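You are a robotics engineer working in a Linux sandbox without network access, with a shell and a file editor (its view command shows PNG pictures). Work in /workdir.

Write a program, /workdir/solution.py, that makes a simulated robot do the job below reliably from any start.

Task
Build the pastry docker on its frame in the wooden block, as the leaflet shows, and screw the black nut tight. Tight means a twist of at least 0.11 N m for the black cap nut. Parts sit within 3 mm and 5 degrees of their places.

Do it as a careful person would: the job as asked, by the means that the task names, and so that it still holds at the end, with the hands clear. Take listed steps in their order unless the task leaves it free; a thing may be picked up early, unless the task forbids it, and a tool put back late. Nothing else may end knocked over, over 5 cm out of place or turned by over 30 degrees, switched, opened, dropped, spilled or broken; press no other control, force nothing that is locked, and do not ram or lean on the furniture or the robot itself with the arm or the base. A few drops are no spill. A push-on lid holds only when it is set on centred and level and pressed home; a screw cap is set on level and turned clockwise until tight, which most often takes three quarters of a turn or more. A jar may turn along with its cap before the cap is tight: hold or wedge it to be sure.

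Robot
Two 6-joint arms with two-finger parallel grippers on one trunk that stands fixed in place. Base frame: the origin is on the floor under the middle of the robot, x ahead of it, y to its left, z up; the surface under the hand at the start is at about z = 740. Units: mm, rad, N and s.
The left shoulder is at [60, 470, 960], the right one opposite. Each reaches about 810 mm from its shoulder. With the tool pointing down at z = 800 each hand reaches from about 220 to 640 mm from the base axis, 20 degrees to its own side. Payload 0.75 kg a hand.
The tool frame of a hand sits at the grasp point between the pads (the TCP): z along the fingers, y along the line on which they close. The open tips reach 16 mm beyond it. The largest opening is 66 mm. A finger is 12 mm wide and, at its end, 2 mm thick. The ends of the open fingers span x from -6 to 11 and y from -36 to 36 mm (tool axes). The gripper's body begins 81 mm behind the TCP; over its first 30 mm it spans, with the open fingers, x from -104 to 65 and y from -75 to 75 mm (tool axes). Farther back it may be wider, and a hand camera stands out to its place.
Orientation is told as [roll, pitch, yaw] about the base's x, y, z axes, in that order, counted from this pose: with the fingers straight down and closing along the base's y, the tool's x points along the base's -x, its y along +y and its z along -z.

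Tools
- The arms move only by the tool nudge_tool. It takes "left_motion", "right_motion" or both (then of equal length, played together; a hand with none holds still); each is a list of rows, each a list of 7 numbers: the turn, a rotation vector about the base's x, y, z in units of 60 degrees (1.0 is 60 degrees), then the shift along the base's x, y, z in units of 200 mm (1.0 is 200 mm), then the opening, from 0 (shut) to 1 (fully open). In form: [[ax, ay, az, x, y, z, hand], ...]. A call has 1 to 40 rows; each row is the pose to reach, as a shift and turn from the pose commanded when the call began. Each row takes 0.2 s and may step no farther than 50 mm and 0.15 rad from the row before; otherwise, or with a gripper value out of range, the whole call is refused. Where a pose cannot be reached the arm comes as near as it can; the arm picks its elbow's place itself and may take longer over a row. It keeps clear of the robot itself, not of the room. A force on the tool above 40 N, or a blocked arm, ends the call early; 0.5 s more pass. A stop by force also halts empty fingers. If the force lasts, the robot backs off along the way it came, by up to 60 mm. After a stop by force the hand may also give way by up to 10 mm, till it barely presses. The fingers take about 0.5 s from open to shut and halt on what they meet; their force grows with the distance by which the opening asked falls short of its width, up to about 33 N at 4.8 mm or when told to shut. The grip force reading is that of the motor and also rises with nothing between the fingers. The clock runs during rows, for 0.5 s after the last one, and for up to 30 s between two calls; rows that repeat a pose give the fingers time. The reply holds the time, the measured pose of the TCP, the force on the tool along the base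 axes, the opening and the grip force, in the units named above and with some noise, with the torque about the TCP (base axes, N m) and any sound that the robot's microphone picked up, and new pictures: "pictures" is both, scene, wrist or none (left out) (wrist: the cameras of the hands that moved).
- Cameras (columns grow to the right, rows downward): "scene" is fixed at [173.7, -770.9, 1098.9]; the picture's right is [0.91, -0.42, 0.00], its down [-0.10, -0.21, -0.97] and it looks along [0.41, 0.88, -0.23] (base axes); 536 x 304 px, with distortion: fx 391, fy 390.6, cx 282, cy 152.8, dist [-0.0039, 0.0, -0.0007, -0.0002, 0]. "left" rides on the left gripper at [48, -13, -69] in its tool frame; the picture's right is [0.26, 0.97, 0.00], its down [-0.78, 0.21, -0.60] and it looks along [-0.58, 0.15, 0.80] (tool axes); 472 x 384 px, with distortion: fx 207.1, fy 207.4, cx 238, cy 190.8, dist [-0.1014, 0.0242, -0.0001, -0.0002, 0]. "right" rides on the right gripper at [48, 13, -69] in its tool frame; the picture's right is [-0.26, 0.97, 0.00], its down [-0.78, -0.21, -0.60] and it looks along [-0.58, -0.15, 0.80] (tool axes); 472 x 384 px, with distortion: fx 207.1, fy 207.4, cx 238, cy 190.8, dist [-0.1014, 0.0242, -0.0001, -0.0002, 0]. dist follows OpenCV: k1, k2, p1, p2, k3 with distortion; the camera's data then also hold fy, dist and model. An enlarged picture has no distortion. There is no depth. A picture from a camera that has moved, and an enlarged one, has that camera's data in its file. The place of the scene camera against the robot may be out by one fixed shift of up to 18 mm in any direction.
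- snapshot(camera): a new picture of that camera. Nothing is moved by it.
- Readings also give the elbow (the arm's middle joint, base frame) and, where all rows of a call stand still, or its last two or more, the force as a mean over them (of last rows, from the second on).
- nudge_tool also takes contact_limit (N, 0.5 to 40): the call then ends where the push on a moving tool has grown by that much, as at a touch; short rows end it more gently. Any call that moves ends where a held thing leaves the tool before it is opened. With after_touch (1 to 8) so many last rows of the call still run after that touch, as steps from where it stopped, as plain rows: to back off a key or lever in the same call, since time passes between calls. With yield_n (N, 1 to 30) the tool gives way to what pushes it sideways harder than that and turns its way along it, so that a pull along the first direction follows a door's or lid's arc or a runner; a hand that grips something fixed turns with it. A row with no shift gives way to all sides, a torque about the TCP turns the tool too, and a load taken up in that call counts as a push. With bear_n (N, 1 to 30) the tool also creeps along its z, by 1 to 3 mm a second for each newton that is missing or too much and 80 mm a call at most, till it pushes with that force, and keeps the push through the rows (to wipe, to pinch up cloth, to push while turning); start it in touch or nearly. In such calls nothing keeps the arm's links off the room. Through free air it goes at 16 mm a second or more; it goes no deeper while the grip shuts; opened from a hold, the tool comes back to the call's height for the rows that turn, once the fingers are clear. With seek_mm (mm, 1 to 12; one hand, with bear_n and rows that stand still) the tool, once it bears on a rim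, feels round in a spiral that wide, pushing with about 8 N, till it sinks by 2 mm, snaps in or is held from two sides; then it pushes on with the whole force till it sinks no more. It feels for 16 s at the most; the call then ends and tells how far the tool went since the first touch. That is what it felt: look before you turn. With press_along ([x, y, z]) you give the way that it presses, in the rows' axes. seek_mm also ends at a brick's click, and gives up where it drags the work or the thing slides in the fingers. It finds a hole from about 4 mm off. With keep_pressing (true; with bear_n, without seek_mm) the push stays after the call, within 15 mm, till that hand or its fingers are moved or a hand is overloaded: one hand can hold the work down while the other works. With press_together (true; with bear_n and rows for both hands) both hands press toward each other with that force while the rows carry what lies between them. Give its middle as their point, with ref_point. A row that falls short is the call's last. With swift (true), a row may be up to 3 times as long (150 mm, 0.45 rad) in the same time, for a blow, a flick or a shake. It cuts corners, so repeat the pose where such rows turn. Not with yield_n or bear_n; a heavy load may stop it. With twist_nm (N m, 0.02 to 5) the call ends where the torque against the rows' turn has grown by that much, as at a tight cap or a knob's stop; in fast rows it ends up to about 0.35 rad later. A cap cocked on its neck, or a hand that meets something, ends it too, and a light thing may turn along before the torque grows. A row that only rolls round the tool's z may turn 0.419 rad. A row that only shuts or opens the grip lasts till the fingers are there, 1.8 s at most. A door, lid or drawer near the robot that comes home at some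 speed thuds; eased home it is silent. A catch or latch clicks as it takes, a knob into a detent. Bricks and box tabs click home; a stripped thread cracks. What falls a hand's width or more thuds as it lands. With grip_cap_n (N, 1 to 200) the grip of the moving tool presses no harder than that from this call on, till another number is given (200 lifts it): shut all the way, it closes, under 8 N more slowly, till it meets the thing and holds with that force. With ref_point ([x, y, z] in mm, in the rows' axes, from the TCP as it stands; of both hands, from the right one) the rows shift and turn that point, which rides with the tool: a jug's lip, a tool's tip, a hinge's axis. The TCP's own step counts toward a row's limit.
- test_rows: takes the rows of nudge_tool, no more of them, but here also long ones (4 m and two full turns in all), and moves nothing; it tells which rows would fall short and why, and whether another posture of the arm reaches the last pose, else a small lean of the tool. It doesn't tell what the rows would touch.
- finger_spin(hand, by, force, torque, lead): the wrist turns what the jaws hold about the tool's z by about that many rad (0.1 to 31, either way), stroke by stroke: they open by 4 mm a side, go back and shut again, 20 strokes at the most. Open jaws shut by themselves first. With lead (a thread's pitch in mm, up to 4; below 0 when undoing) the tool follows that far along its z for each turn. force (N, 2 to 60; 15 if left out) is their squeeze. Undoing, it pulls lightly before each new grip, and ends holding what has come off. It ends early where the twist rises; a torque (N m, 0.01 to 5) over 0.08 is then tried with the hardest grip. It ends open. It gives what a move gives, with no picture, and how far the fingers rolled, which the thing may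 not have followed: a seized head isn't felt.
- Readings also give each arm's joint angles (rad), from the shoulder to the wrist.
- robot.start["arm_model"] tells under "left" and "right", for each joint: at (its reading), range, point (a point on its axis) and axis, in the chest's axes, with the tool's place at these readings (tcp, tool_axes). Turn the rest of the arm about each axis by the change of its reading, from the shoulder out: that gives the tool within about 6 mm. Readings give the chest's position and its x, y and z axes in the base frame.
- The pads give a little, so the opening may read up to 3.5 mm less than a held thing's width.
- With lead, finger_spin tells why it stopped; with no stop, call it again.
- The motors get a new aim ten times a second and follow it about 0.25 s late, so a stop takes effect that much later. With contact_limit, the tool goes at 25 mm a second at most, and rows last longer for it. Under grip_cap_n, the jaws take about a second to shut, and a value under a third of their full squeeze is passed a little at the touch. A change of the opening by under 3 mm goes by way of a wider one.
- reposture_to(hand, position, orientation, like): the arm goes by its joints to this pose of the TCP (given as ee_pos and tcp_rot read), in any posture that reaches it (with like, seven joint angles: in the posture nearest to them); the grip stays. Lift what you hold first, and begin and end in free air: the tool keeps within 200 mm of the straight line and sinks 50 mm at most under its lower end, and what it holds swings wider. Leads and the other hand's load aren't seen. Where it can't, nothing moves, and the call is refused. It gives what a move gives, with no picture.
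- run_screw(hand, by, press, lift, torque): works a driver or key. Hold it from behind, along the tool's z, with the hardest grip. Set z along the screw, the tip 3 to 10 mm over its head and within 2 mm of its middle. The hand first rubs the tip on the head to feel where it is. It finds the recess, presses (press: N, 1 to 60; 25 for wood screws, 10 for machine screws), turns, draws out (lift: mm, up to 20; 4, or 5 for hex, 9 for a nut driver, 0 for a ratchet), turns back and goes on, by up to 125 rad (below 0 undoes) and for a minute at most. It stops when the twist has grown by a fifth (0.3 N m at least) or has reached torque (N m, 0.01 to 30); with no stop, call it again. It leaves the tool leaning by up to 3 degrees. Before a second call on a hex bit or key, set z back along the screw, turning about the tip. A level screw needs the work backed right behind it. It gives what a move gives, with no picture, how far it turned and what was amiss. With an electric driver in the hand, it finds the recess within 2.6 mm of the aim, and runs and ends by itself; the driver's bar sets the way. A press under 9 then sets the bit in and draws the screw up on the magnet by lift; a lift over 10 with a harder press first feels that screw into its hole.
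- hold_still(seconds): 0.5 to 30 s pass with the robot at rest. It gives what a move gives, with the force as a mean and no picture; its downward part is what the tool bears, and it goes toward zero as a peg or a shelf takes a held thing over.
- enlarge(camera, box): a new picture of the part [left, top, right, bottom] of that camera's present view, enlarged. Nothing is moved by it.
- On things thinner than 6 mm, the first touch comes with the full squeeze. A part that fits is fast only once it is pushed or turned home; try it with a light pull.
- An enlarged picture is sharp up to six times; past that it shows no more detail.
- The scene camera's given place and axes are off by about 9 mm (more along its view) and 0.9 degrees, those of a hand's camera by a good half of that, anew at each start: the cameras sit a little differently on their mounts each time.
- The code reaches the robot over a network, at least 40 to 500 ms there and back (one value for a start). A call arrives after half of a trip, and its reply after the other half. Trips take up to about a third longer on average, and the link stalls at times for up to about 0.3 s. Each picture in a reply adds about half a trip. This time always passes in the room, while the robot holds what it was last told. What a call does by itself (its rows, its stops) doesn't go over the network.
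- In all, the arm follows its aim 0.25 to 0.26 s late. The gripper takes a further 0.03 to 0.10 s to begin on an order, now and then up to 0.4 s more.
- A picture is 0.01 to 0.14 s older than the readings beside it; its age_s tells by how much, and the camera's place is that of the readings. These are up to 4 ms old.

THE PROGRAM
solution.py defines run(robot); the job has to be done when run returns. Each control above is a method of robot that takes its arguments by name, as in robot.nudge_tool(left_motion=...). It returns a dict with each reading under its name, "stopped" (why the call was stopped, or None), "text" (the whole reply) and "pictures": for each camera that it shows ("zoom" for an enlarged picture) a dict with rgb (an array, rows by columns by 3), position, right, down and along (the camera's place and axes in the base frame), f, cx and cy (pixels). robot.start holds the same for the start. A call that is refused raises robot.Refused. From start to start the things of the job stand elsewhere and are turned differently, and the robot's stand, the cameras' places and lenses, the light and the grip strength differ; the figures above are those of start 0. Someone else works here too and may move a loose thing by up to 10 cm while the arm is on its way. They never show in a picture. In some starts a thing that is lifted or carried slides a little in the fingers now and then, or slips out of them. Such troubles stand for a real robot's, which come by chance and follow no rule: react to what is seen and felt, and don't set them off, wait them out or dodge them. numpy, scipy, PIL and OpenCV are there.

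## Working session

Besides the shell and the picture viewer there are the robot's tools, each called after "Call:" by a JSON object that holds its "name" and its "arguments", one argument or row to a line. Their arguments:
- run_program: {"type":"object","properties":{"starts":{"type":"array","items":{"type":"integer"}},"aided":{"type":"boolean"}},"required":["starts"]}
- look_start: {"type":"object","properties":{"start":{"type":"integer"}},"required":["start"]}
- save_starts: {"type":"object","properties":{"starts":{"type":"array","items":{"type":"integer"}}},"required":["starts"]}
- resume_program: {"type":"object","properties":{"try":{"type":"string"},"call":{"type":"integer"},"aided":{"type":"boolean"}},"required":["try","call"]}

Start 0 reads:
time: 0.0
left_ee_pos: [332.0, 120.9, 1019.1]
left_tcp_rot: [0.017, 0.014, -0.006]
left_wrist_force: [0.3, 0.1, -1.0]
left_torque: [-0.02, -0.01, 0.01]
left_grip_width: 66.0
left_finger_force: 0.0
left_joint angles: [0.908, 0.305, 0.0, 1.295, 0.002, 1.562, 0.902]
left_elbow: [152.2, 355.3, 1229.4]
right_ee_pos: [307.3, -175.0, 1057.2]
right_tcp_rot: [-0.014, 0.014, 0.004]
right_wrist_force: [-0.1, 0.6, -0.6]
right_torque: [0.01, -0.03, -0.01]
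right_grip_width: 66.1
right_finger_force: 0.1
right_joint angles: [0.873, 0.099, 0.0, 1.457, 0.002, 1.604, 0.867]
right_elbow: [119.6, -403.7, 1253.0]
chest position: [-0.1, -0.1, 960.0]
chest axes: [[1.0, 0.0, 0.0], [0.0, 1.0, 0.0], [0.0, 0.0, 1.0]]
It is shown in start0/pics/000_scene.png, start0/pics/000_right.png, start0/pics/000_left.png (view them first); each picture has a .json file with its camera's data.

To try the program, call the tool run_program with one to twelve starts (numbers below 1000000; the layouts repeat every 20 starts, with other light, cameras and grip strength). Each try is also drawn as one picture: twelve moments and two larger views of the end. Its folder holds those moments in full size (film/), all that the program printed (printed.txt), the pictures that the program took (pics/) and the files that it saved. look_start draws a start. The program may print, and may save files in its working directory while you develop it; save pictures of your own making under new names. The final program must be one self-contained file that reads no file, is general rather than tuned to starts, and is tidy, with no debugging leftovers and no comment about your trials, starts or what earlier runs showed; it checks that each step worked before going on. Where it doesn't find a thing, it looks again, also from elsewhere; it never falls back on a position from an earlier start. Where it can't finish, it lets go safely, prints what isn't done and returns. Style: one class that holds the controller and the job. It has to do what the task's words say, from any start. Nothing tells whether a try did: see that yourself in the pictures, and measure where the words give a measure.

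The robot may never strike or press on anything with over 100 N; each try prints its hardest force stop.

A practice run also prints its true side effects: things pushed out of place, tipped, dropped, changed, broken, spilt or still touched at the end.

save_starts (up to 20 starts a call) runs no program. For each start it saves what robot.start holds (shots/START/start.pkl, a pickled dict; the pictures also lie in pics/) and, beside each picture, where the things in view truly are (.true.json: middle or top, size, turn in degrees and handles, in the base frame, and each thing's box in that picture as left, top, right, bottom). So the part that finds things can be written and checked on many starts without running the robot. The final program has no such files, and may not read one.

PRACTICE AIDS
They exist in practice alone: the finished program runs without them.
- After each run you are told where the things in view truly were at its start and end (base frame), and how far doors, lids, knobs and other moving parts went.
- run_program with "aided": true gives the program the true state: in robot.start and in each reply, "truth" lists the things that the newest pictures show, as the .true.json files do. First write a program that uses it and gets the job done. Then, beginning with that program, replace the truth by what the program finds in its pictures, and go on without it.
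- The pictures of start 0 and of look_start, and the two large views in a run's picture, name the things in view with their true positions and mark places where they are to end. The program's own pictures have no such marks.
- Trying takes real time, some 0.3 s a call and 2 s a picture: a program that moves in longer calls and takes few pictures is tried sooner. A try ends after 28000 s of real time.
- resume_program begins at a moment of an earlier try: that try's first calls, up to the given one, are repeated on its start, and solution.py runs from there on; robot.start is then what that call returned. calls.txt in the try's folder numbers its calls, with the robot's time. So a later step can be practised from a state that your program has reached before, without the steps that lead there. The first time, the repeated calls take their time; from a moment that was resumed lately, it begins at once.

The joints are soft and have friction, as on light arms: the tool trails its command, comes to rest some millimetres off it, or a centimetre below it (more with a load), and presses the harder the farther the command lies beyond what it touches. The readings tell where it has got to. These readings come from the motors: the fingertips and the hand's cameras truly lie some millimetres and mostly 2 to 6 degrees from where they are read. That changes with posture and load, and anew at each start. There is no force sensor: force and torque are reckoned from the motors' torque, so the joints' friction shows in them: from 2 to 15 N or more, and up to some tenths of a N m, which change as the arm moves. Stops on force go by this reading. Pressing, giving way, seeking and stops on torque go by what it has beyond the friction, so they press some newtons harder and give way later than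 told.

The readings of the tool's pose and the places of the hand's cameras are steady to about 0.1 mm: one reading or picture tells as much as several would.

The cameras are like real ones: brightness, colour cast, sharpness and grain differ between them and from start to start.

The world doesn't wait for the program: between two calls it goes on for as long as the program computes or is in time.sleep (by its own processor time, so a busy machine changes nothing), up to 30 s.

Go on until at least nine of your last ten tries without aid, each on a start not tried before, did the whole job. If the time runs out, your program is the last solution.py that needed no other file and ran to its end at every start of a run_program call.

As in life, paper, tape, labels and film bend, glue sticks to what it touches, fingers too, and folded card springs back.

```bash
cd /workdir; ls -laR . | head -50; cat start0/pics/*.json; nproc; free -g
```

```text
.:
total 16
drwxr-xr-x  4 agent agent 4096 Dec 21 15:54 .
drwxr-xr-x 22 root  root  4096 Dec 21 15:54 ..
drwxr-xr-x  2 agent agent 4096 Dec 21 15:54 pics
drwxr-xr-x  3 agent agent 4096 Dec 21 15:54 start0

./pics:
total 8
drwxr-xr-x 2 agent agent 4096 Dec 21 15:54 .
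drwxr-xr-x 4 agent agent 4096 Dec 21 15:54 ..

./start0:
total 12
drwxr-xr-x 3 agent agent 4096 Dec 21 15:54 .
drwxr-xr-x 4 agent agent 4096 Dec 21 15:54 ..
drwxr-xr-x 2 agent agent 4096 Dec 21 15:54 pics

./start0/pics:
total 708
drwxr-xr-x 2 agent agent   4096 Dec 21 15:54 .
drwxr-xr-x 3 agent agent   4096 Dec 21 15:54 ..
-rw-r--r-- 1 agent agent    275 Jan  1  1970 000_left.json
-rw-r--r-- 1 agent agent 234160 Jan  1  1970 000_left.png
-rw-r--r-- 1 agent agent    278 Jan  1  1970 000_right.json
-rw-r--r-- 1 agent agent 235152 Jan  1  1970 000_right.png
-rw-r--r-- 1 agent agent    274 Jan  1  1970 000_scene.json
-rw-r--r-- 1 agent agent 228256 Jan  1  1970 000_scene.png
{"position": [286.3, 107.5, 1089.3], "right": [-0.2509, 0.9678, 0.0209], "down": [0.7844, 0.1907, 0.5901], "along": [0.5671, 0.1645, -0.807], "f": 207.1, "cx": 238.0, "cy": 190.8, "fy": 207.4, "dist": [-0.1014, 0.0242, -0.0001, -0.0002, 0], "model": "radial", "age_s": 0.092}{"position": [260.3, -160.8, 1127.5], "right": [0.2528, 0.9673, -0.016], "down": [0.7837, -0.1951, 0.5898], "along": [0.5674, -0.1617, -0.8074], "f": 207.1, "cx": 238.0, "cy": 190.8, "fy": 207.4, "dist": [-0.1014, 0.0242, -0.0001, -0.0002, 0], "model": "radial", "age_s": 0.101}{"position": [173.7, -770.9, 1098.9], "right": [0.9073, -0.4205, 0.0], "down": [-0.0981, -0.2117, -0.9724], "along": [0.4089, 0.8823, -0.2333], "f": 391.0, "cx": 282.0, "cy": 152.8, "fy": 390.6, "dist": [-0.0039, 0.0, -0.0007, -0.0002, 0], "model": "radial", "age_s": 0.102}2
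               total        used        free      shared  buff/cache   available
Mem:               3           0           3           0           0           3
Swap:              0           0           0
```

View /workdir/start0/pics/000_scene.png

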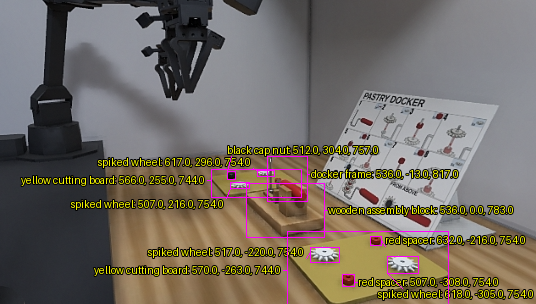

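View /workdir/start0/pics/000_right.png

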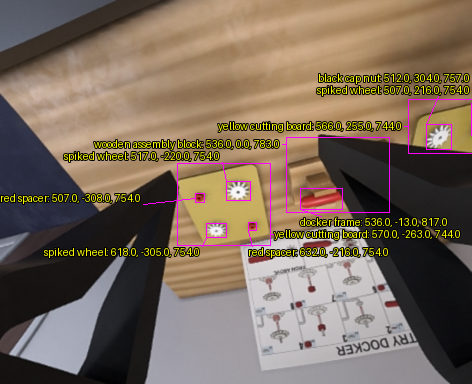

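View /workdir/start0/pics/000_left.png

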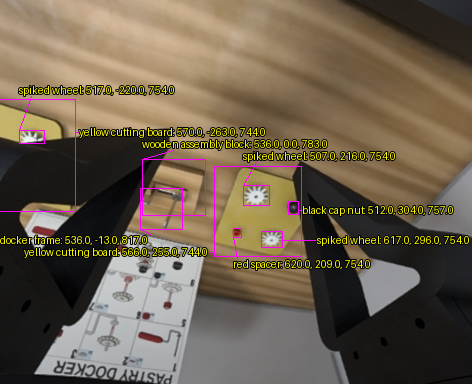

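Call:
{"name": "save_starts", "arguments": {
  "starts": [0,1,2,3,4,5,6,7,8,9,10,11,12,13,14,15,16,17,18,19]
}}

```text
shots/0: start.pkl, pics/000_scene.true.json, pics/000_right.true.json, pics/000_left.true.json
shots/1: start.pkl, pics/000_scene.true.json, pics/000_right.true.json, pics/000_left.true.json
shots/2: start.pkl, pics/000_scene.true.json, pics/000_right.true.json, pics/000_left.true.json
shots/3: start.pkl, pics/000_scene.true.json, pics/000_right.true.json, pics/000_left.true.json
shots/4: start.pkl, pics/000_scene.true.json, pics/000_right.true.json, pics/000_left.true.json
shots/5: start.pkl, pics/000_scene.true.json, pics/000_right.true.json, pics/000_left.true.json
shots/6: start.pkl, pics/000_scene.true.json, pics/000_right.true.json, pics/000_left.true.json
shots/7: start.pkl, pics/000_scene.true.json, pics/000_right.true.json, pics/000_left.true.json
shots/8: start.pkl, pics/000_scene.true.json, pics/000_right.true.json, pics/000_left.true.json
shots/9: start.pkl, pics/000_scene.true.json, pics/000_right.true.json, pics/000_left.true.json
shots/10: start.pkl, pics/000_scene.true.json, pics/000_right.true.json, pics/000_left.true.json
shots/11: start.pkl, pics/000_scene.true.json, pics/000_right.true.json, pics/000_left.true.json
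shots/12: start.pkl, pics/000_scene.true.json, pics/000_right.true.json, pics/000_left.true.json
shots/13: start.pkl, pics/000_scene.true.json, pics/000_right.true.json, pics/000_left.true.json
shots/14: start.pkl, pics/000_scene.true.json, pics/000_right.true.json, pics/000_left.true.json
shots/15: start.pkl, pics/000_scene.true.json, pics/000_right.true.json, pics/000_left.true.json
shots/16: start.pkl, pics/000_scene.true.json, pics/000_right.true.json, pics/000_left.true.json
shots/17: start.pkl, pics/000_scene.true.json, pics/000_right.true.json, pics/000_left.true.json
shots/18: start.pkl, pics/000_scene.true.json, pics/000_right.true.json, pics/000_left.true.json
shots/19: start.pkl, pics/000_scene.true.json, pics/000_right.true.json, pics/000_left.true.json
```

```bash
cd /workdir; cat > solution.py <<'EOF'
from PIL import Image
def run(robot):
    print({k:v for k,v in robot.start.items() if k!='pictures'})
    for i,b in enumerate([[330,80,510,240],[340,85,430,165],[410,90,500,170],[325,140,415,220],[390,150,480,240],[235,145,335,240],[290,225,440,304]]):
        r=robot.enlarge(camera='scene',box=b)
        print(r['text'])
        print({k:(v if k!='rgb' else v.shape) for k,v in r['pictures']['zoom'].items()})
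EOF
```

```text
(no output)
```

Call:
{"name": "run_program", "arguments": {
  "starts": [0],
  "aided": true
}}

```text
start 0: the program ran to its end; ended at 3 s after 7 calls; force stops 0; side effects: none; picture: runs/002_start0/film.png
truly, at the start (base frame, mm): spiked wheel middle [507.0, 216.0, 754.0], turned -91.0 degrees; red spacer middle [632.0, -216.0, 754.0], turned -93.0 degrees; spiked wheel middle [517.0, -220.0, 754.0], turned -81.0 degrees; red spacer middle [620.0, 209.0, 754.0], turned -91.0 degrees; spiked wheel middle [617.0, 296.0, 754.0], turned -71.0 degrees; red spacer middle [507.0, -308.0, 754.0], turned -93.0 degrees; spiked wheel middle [618.0, -305.0, 754.0], turned -86.0 degrees; black cap nut middle [512.0, 304.0, 757.0], turned -91.0 degrees; docker frame middle [536.0, -13.0, 817.0], turned -90.0 degrees; wooden assembly block middle [536.0, 0.0, 783.0], turned -90.0 degrees; yellow cutting board middle [566.0, 255.0, 744.0], turned -91.0 degrees; yellow cutting board middle [570.0, -263.0, 744.0], turned -93.0 degrees
truly, at the end (base frame, mm): spiked wheel middle [507.0, 216.0, 754.0], turned -91.0 degrees; red spacer middle [632.0, -216.0, 754.0], turned -93.0 degrees; spiked wheel middle [517.0, -220.0, 754.0], turned -81.0 degrees; red spacer middle [620.0, 209.0, 754.0], turned -91.0 degrees; spiked wheel middle [617.0, 296.0, 754.0], turned -71.0 degrees; red spacer middle [507.0, -308.0, 754.0], turned -93.0 degrees; spiked wheel middle [618.0, -305.0, 754.0], turned -86.0 degrees; black cap nut middle [512.0, 304.0, 757.0], turned -91.0 degrees; docker frame middle [536.0, -13.0, 817.0], turned -90.0 degrees; wooden assembly block middle [536.0, 0.0, 783.0], turned -90.0 degrees; yellow cutting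 board middle [566.0, 255.0, 744.0], turned -91.0 degrees; yellow cutting board middle [570.0, -263.0, 744.0], turned -93.0 degrees
-173.7, 192.1]], 'axis': [[0.0, 0.0, 1.0], [-0.7657, 0.6432, 0.0], [0.0, 0.0, 0.0], [-0.7657, 0.6432, 0.0], [0.6431, 0.7657, 0.014], [-0.7657, 0.6431, 0.0016], [-0.0141, -0.0143, -0.9998]], 'slides': [False, False, False, False, False, False, False], 'tcp': [307.4, -175.1, 97.2], 'tool_axes': [[-0.9999, -0.0038, 0.0133], [-0.004, 0.9999, -0.0142], [-0.0133, -0.0143, -0.9998]]}}}
1.91 times; it has an f, cx and cy of its own
{'position': array([ 173.7, -770.9, 1098.9]), 'right': array([ 0.9073, -0.4205,  0.    ]), 'down': array([-0.0981, -0.2117, -0.9724]), 'along': array([ 0.4089,  0.8823, -0.2333]), 'f': 746.5, 'cx': 4.0, 'cy': 138.9, 'age_s': 0.111, 'rgb': (306, 536, 3)}
3.82 times; it has an f, cx and cy of its own
{'position': array([ 173.7, -770.9, 1098.9]), 'right': array([ 0.9073, -0.4205,  0.    ]), 'down': array([-0.0981, -0.2117, -0.9724]), 'along': array([ 0.4089,  0.8823, -0.2333]), 'f': 1494.5, 'cx': -126.0, 'cy': 259.2, 'age_s': 0.096, 'rgb': (306, 536, 3)}
3.82 times; it has an f, cx and cy of its own
{'position': array([ 173.7, -770.9, 1098.9]), 'right': array([ 0.9073, -0.4205,  0.    ]), 'down': array([-0.0981, -0.2117, -0.9724]), 'along': array([ 0.4089,  0.8823, -0.2333]), 'f': 1494.5, 'cx': -394.1, 'cy': 240.1, 'age_s': 0.104, 'rgb': (306, 536, 3)}
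3.82 times; it has an f, cx and cy of its own
{'position': array([ 173.7, -770.9, 1098.9]), 'right': array([ 0.9073, -0.4205,  0.    ]), 'down': array([-0.0981, -0.2117, -0.9724]), 'along': array([ 0.4089,  0.8823, -0.2333]), 'f': 1493.0, 'cx': -68.3, 'cy': 48.8, 'age_s': 0.099, 'rgb': (306, 536, 3)}
3.39 times; it has an f, cx and cy of its own
{'position': array([ 173.7, -770.9, 1098.9]), 'right': array([ 0.9073, -0.4205,  0.    ]), 'down': array([-0.0981, -0.2117, -0.9724]), 'along': array([ 0.4089,  0.8823, -0.2333]), 'f': 1326.1, 'cx': -251.7, 'cy': 9.4, 'age_s': 0.097, 'rgb': (306, 536, 3)}
3.22 times; it has an f, cx and cy of its own
{'position': array([ 173.7, -770.9, 1098.9]), 'right': array([ 0.9073, -0.4205,  0.    ]), 'down': array([-0.0981, -0.2117, -0.9724]), 'along': array([ 0.4089,  0.8823, -0.2333]), 'f': 1258.7, 'cx': 258.2, 'cy': 25.0, 'age_s': 0.105, 'rgb': (306, 536, 3)}
3.57 times; it has an f, cx and cy of its own
{'position': array([ 173.7, -770.9, 1098.9]), 'right': array([ 0.9073, -0.4205,  0.    ]), 'down': array([-0.0981, -0.2117, -0.9724]), 'along': array([ 0.4089,  0.8823, -0.2333]), 'f': 1394.0, 'cx': -28.5, 'cy': -246.3, 'age_s': 0.093, 'rgb': (306, 536, 3)}
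```

```bash
cd /workdir; ls -R runs | head -60; head -c 5000 runs/002_start0/printed.txt; cat shots/0/pics/000_scene.true.json
```

```text
runs:
002_start0

runs/002_start0:
calls.txt
film
film.png
pics
printed.txt
solution.py

runs/002_start0/film:
00_0s.png
01_0s.png
02_0s.png
03_0s.png
04_0s.png
05_0s.png
06_3s.png
07_3s.png
08_3s.png
09_3s.png
10_3s.png
11_3s.png

runs/002_start0/pics:
000_left.json
000_left.png
000_right.json
000_right.png
000_scene.json
000_scene.png
001_zoom.json
001_zoom.png
002_zoom.json
002_zoom.png
003_zoom.json
003_zoom.png
004_zoom.json
004_zoom.png
005_zoom.json
005_zoom.png
006_zoom.json
006_zoom.png
007_zoom.json
007_zoom.png
{'stopped': None, 'text': 'time: 0.0\nleft_ee_pos: [332.0, 120.9, 1019.1]\nleft_tcp_rot: [0.017, 0.014, -0.006]\nleft_wrist_force: [0.3, 0.1, -1.0]\nleft_torque: [-0.02, -0.01, 0.01]\nleft_grip_width: 66.0\nleft_finger_force: 0.0\nleft_joint angles: [0.908, 0.305, 0.0, 1.295, 0.002, 1.562, 0.902]\nleft_elbow: [152.2, 355.3, 1229.4]\nright_ee_pos: [307.3, -175.0, 1057.2]\nright_tcp_rot: [-0.014, 0.014, 0.004]\nright_wrist_force: [-0.1, 0.6, -0.6]\nright_torque: [0.01, -0.03, -0.01]\nright_grip_width: 66.1\nright_finger_force: 0.1\nright_joint angles: [0.873, 0.099, 0.0, 1.457, 0.002, 1.604, 0.867]\nright_elbow: [119.6, -403.7, 1253.0]\nchest position: [-0.1, -0.1, 960.0]\nchest axes: [[1.0, 0.0, 0.0], [0.0, 1.0, 0.0], [0.0, 0.0, 1.0]]', 'time': 0.0, 'left_ee_pos': [332.0, 120.9, 1019.1], 'left_tcp_rot': [0.017, 0.014, -0.006], 'left_wrist_force': [0.3, 0.1, -1.0], 'left_torque': [-0.02, -0.01, 0.01], 'left_grip_width': 66.0, 'left_finger_force': 0.0, 'left_joint angles': [0.908, 0.305, 0.0, 1.295, 0.002, 1.562, 0.902], 'left_elbow': [152.2, 355.3, 1229.4], 'right_ee_pos': [307.3, -175.0, 1057.2], 'right_tcp_rot': [-0.014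, 0.014, 0.004], 'right_wrist_force': [-0.1, 0.6, -0.6], 'right_torque': [0.01, -0.03, -0.01], 'right_grip_width': 66.1, 'right_finger_force': 0.1, 'right_joint angles': [0.873, 0.099, 0.0, 1.457, 0.002, 1.604, 0.867], 'right_elbow': [119.6, -403.7, 1253.0], 'chest position': [-0.1, -0.1, 960.0], 'chest axes': [[1.0, 0.0, 0.0], [0.0, 1.0, 0.0], [0.0, 0.0, 1.0]], 'truth': [{'name': 'spiked wheel', 'centre': [507.0, 216.0, 754.0], 'size': [51.0, 51.0, 10.0], 'yaw': -91.0, 'tilt': 0, 'foot_top_z': [749.0, 759.0]}, {'name': 'red spacer', 'centre': [632.0, -216.0, 754.0], 'size': [19.0, 19.0, 10.0], 'yaw': -93.0, 'tilt': 0, 'foot_top_z': [749.0, 759.0]}, {'name': 'spiked wheel', 'centre': [517.0, -220.0, 754.0], 'size': [51.0, 51.0, 10.0], 'yaw': -81.0, 'tilt': 0, 'foot_top_z': [749.0, 759.0]}, {'name': 'red spacer', 'centre': [620.0, 209.0, 754.0], 'size': [19.0, 19.0, 10.0], 'yaw': -91.0, 'tilt': 0, 'foot_top_z': [749.0, 759.0]}, {'name': 'spiked wheel', 'centre': [617.0, 296.0, 754.0], 'size': [51.0, 51.0, 10.0], 'yaw': -71.0, 'tilt': 0, 'foot_top_z': [749.0, 759.0]}, {'name': 'red spacer', 'centre': [507.0, -308.0, 754.0], 'size': [19.0, 19.0, 10.0], 'yaw': -93.0, 'tilt': 0, 'foot_top_z': [749.0, 759.0]}, {'name': 'spiked wheel', 'centre': [618.0, -305.0, 754.0], 'size': [51.0, 51.0, 10.0], 'yaw': -86.0, 'tilt': 0, 'foot_top_z': [749.0, 759.0]}, {'name': 'black cap nut', 'centre': [512.0, 304.0, 757.0], 'size': [26.0, 26.0, 17.0], 'yaw': -91.0, 'tilt': 0, 'foot_top_z': [749.0, 766.0]}, {'name': 'docker frame', 'centre': [536.0, -13.0, 817.0], 'size': [175.0, 24.0, 97.0], 'yaw': -90.0, 'tilt': 0, 'foot_top_z': [768.0, 865.0]}, {'name': 'wooden assembly block', 'centre': [536.0, 0.0, 783.0], 'size': [210.0, 100.0, 86.0], 'yaw': -90.0, 'tilt': 0, 'foot_top_z': [740.0, 826.0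]}, {'name': 'yellow cutting board', 'centre': [566.0, 255.0, 744.0], 'size': [180.0, 220.0, 9.0], 'yaw': -91.0, 'tilt': 0, 'foot_top_z': [740.0, 749.0]}, {'name': 'yellow cutting board', 'centre': [570.0, -263.0, 744.0], 'size': [180.0, 220.0, 9.0], 'yaw': -93.0, 'tilt': 0, 'foot_top_z': [740.0, 749.0]}], 'arm_model': {'left': {'at': [0.90827, 0.30631, 0.0, 1.29556, 0.0014, 1.56242, 0.90286], 'range': [[-3.05433, 3.05433], [-1.81514, 1.22173], [0.0, 0.0], [0.03491, 3.10669], [-3.05433, 3.05433], [-1.8326, 2.19911], [-3.05433, 3.05433]], 'point': [[60.0, 470.0, -48.1], [60.0, 470.0, 0.0], [60.0, 470.0, 0.0], [150.6, 353.9, 268.1], [273.5, 196.3, 261.9], [335.0, 117.5, 258.8], [333.4, 119.3, 154.1]], 'axis': [[0.0, 0.0, -1.0], [0.7885, 0.6151, 0.0], [0.0, 0.0, 0.0], [0.7885, 0.6151, 0.0], [-0.6148, 0.7881, 0.031], [0.7884, 0.6151, -0.0013], [0.0149, -0.017, 0.9997]], 'slides': [False, False, False, False, False, False, False], 'tcp': [332.1, 120.9, 59.1], 'tool_axes': [[-0.9999, 0.0045, 0.0142], [0.0047, 0.9998, 0.0169], [-0.0141, 0.017, -0.9998]]}, 'right': {'at': [0.87214, 0.09896, 0.0, 1.45787, 0.00157, 1.60483, 0.8676], 'range': [[-3.05433, 3.05433], [-1.81514, 1.22173], [0.0, 0.0], [0.03491, 3.10669], [-3.05433, 3.05433], [-1.8326, 2.19911], [-3.05433, 3.05433]], 'point': [[60.0, -470.0, -48.0], [60.0, -470.0, 0.0], [60.0, -470.0, 0.0], [117.2, -401.9, 292.7], [245.8, -248.8, 295.5], [310.1, -172.2, 296.9], [308.6, -173.7, 192.1]], 'axis': [[0.0, 0.0, 1.0], [-0.7657, 0.6432, 0.0], [0.0, 0.0, 0.0], [-0.7657, 0.6432, 0.0], [0.6431, 0.7657, 0.014], [-0.7657, 0.6431, 0.0016], [-0.0141, -0.0143, -0.9998]], 'slides': [False, False, False, False, False, False, False], 'tcp': [307.4, -175.1, 97.2], 'tool_axes': [[-0.9999, -0.0038, 0.0133], [-0.004, 0.9999, -0.0142], [-0.0133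, -0.0143, -0.9998]]}}}
1.91 times; it has an f, cx and cy of its own
{'position': array([ 173.7, -770.9, 1098.9]), 'right': array([ 0.9073, -0.4205,  0.    ]), 'down': array([-0.0981, -0.2117, -0.9724]), 'along': array([ 0.4089,  0.8823, -0.2333]), 'f': 746.5, {"time_s": 0.0, "things": [{"name": "spiked wheel", "centre": [507.0, 216.0, 754.0], "size": [51.0, 51.0, 10.0], "yaw": -91.0, "tilt": 0, "foot_top_z": [749.0, 759.0], "box": [230, 182, 249, 188]}, {"name": "red spacer", "centre": [632.0, -216.0, 754.0], "size": [19.0, 19.0, 10.0], "yaw": -93.0, "tilt": 0, "foot_top_z": [749.0, 759.0], "box": [370, 236, 381, 245]}, {"name": "spiked wheel", "centre": [517.0, -220.0, 754.0], "size": [51.0, 51.0, 10.0], "yaw": -81.0, "tilt": 0, "foot_top_z": [749.0, 759.0], "box": [310, 247, 339, 262]}, {"name": "red spacer", "centre": [620.0, 209.0, 754.0], "size": [19.0, 19.0, 10.0], "yaw": -91.0, "tilt": 0, "foot_top_z": [749.0, 759.0]}, {"name": "spiked wheel", "centre": [617.0, 296.0, 754.0], "size": [51.0, 51.0, 10.0], "yaw": -71.0, "tilt": 0, "foot_top_z": [749.0, 759.0], "box": [257, 170, 274, 176]}, {"name": "red spacer", "centre": [507.0, -308.0, 754.0], "size": [19.0, 19.0, 10.0], "yaw": -93.0, "tilt": 0, "foot_top_z": [749.0, 759.0], "box": [342, 274, 354, 286]}, {"name": "spiked wheel", "centre": [618.0, -305.0, 754.0], "size": [51.0, 51.0, 10.0], "yaw": -86.0, "tilt": 0, "foot_top_z": [749.0, 759.0], "box": [387, 256, 418, 273]}, {"name": "black cap nut", "centre": [512.0, 304.0, 757.0], "size": [26.0, 26.0, 17.0], "yaw": -91.0, "tilt": 0, "foot_top_z": [749.0, 766.0], "box": [227, 171, 235, 179]}, {"name": "docker frame", "centre": [536.0, -13.0, 817.0], "size": [175.0, 24.0, 97.0], "yaw": -90.0, "tilt": 0, "foot_top_z": [768.0, 865.0], "box": [267, 156, 307, 201]}, {"name":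 "wooden assembly block", "centre": [536.0, 0.0, 783.0], "size": [210.0, 100.0, 86.0], "yaw": -90.0, "tilt": 0, "foot_top_z": [740.0, 826.0], "box": [246, 183, 324, 237]}, {"name": "yellow cutting board", "centre": [566.0, 255.0, 744.0], "size": [180.0, 220.0, 9.0], "yaw": -91.0, "tilt": 0, "foot_top_z": [740.0, 749.0], "box": [211, 169, 301, 197]}, {"name": "yellow cutting board", "centre": [570.0, -263.0, 744.0], "size": [180.0, 220.0, 9.0], "yaw": -93.0, "tilt": 0, "foot_top_z": [740.0, 749.0], "box": [287, 231, 448, 308]}]}
```

View /workdir/runs/002_start0/film.png

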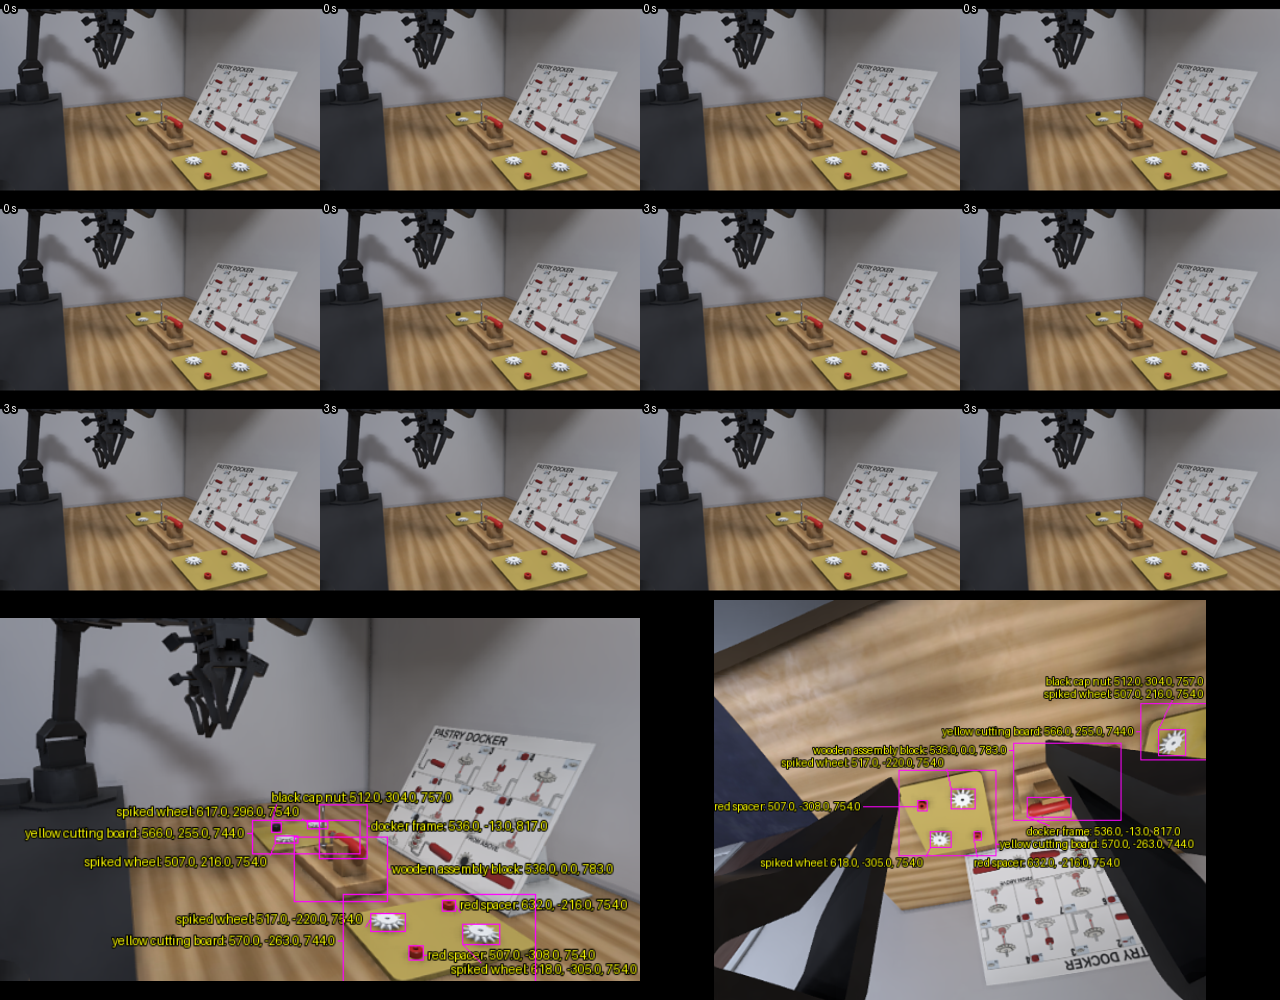

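```bash
cd /workdir; mkdir -p v; cat > mont.py <<'EOF'
import sys
from PIL import Image, ImageDraw
def mont(files,out,cols=2,scale=1.0,label=True):
    ims=[Image.open(f).convert('RGB') if isinstance(f,str) else f for f in files]
    ims=[im.resize((int(im.width*scale),int(im.height*scale)),Image.LANCZOS) for im in ims]
    w=max(i.width for i in ims);h=max(i.height for i in ims)
    rows=(len(ims)+cols-1)//cols
    M=Image.new('RGB',(w*cols,h*rows))
    d=ImageDraw.Draw(M)
    for k,im in enumerate(ims):
        M.paste(im,((k%cols)*w,(k//cols)*h))
        if label and isinstance(files[k],str): d.text(((k%cols)*w+2,(k//cols)*h+2),'/'.join(files[k].split('/')[-3:]).replace('/pics',''),fill=(0,255,0))
    M.save(out)
if __name__=='__main__':
    mont(sys.argv[4:],sys.argv[1],int(sys.argv[2]),float(sys.argv[3]))
EOF
python mont.py v/a.png 2 1.5 runs/002_start0/pics/00[2-7]_zoom.png
```

```text
(no output)
```

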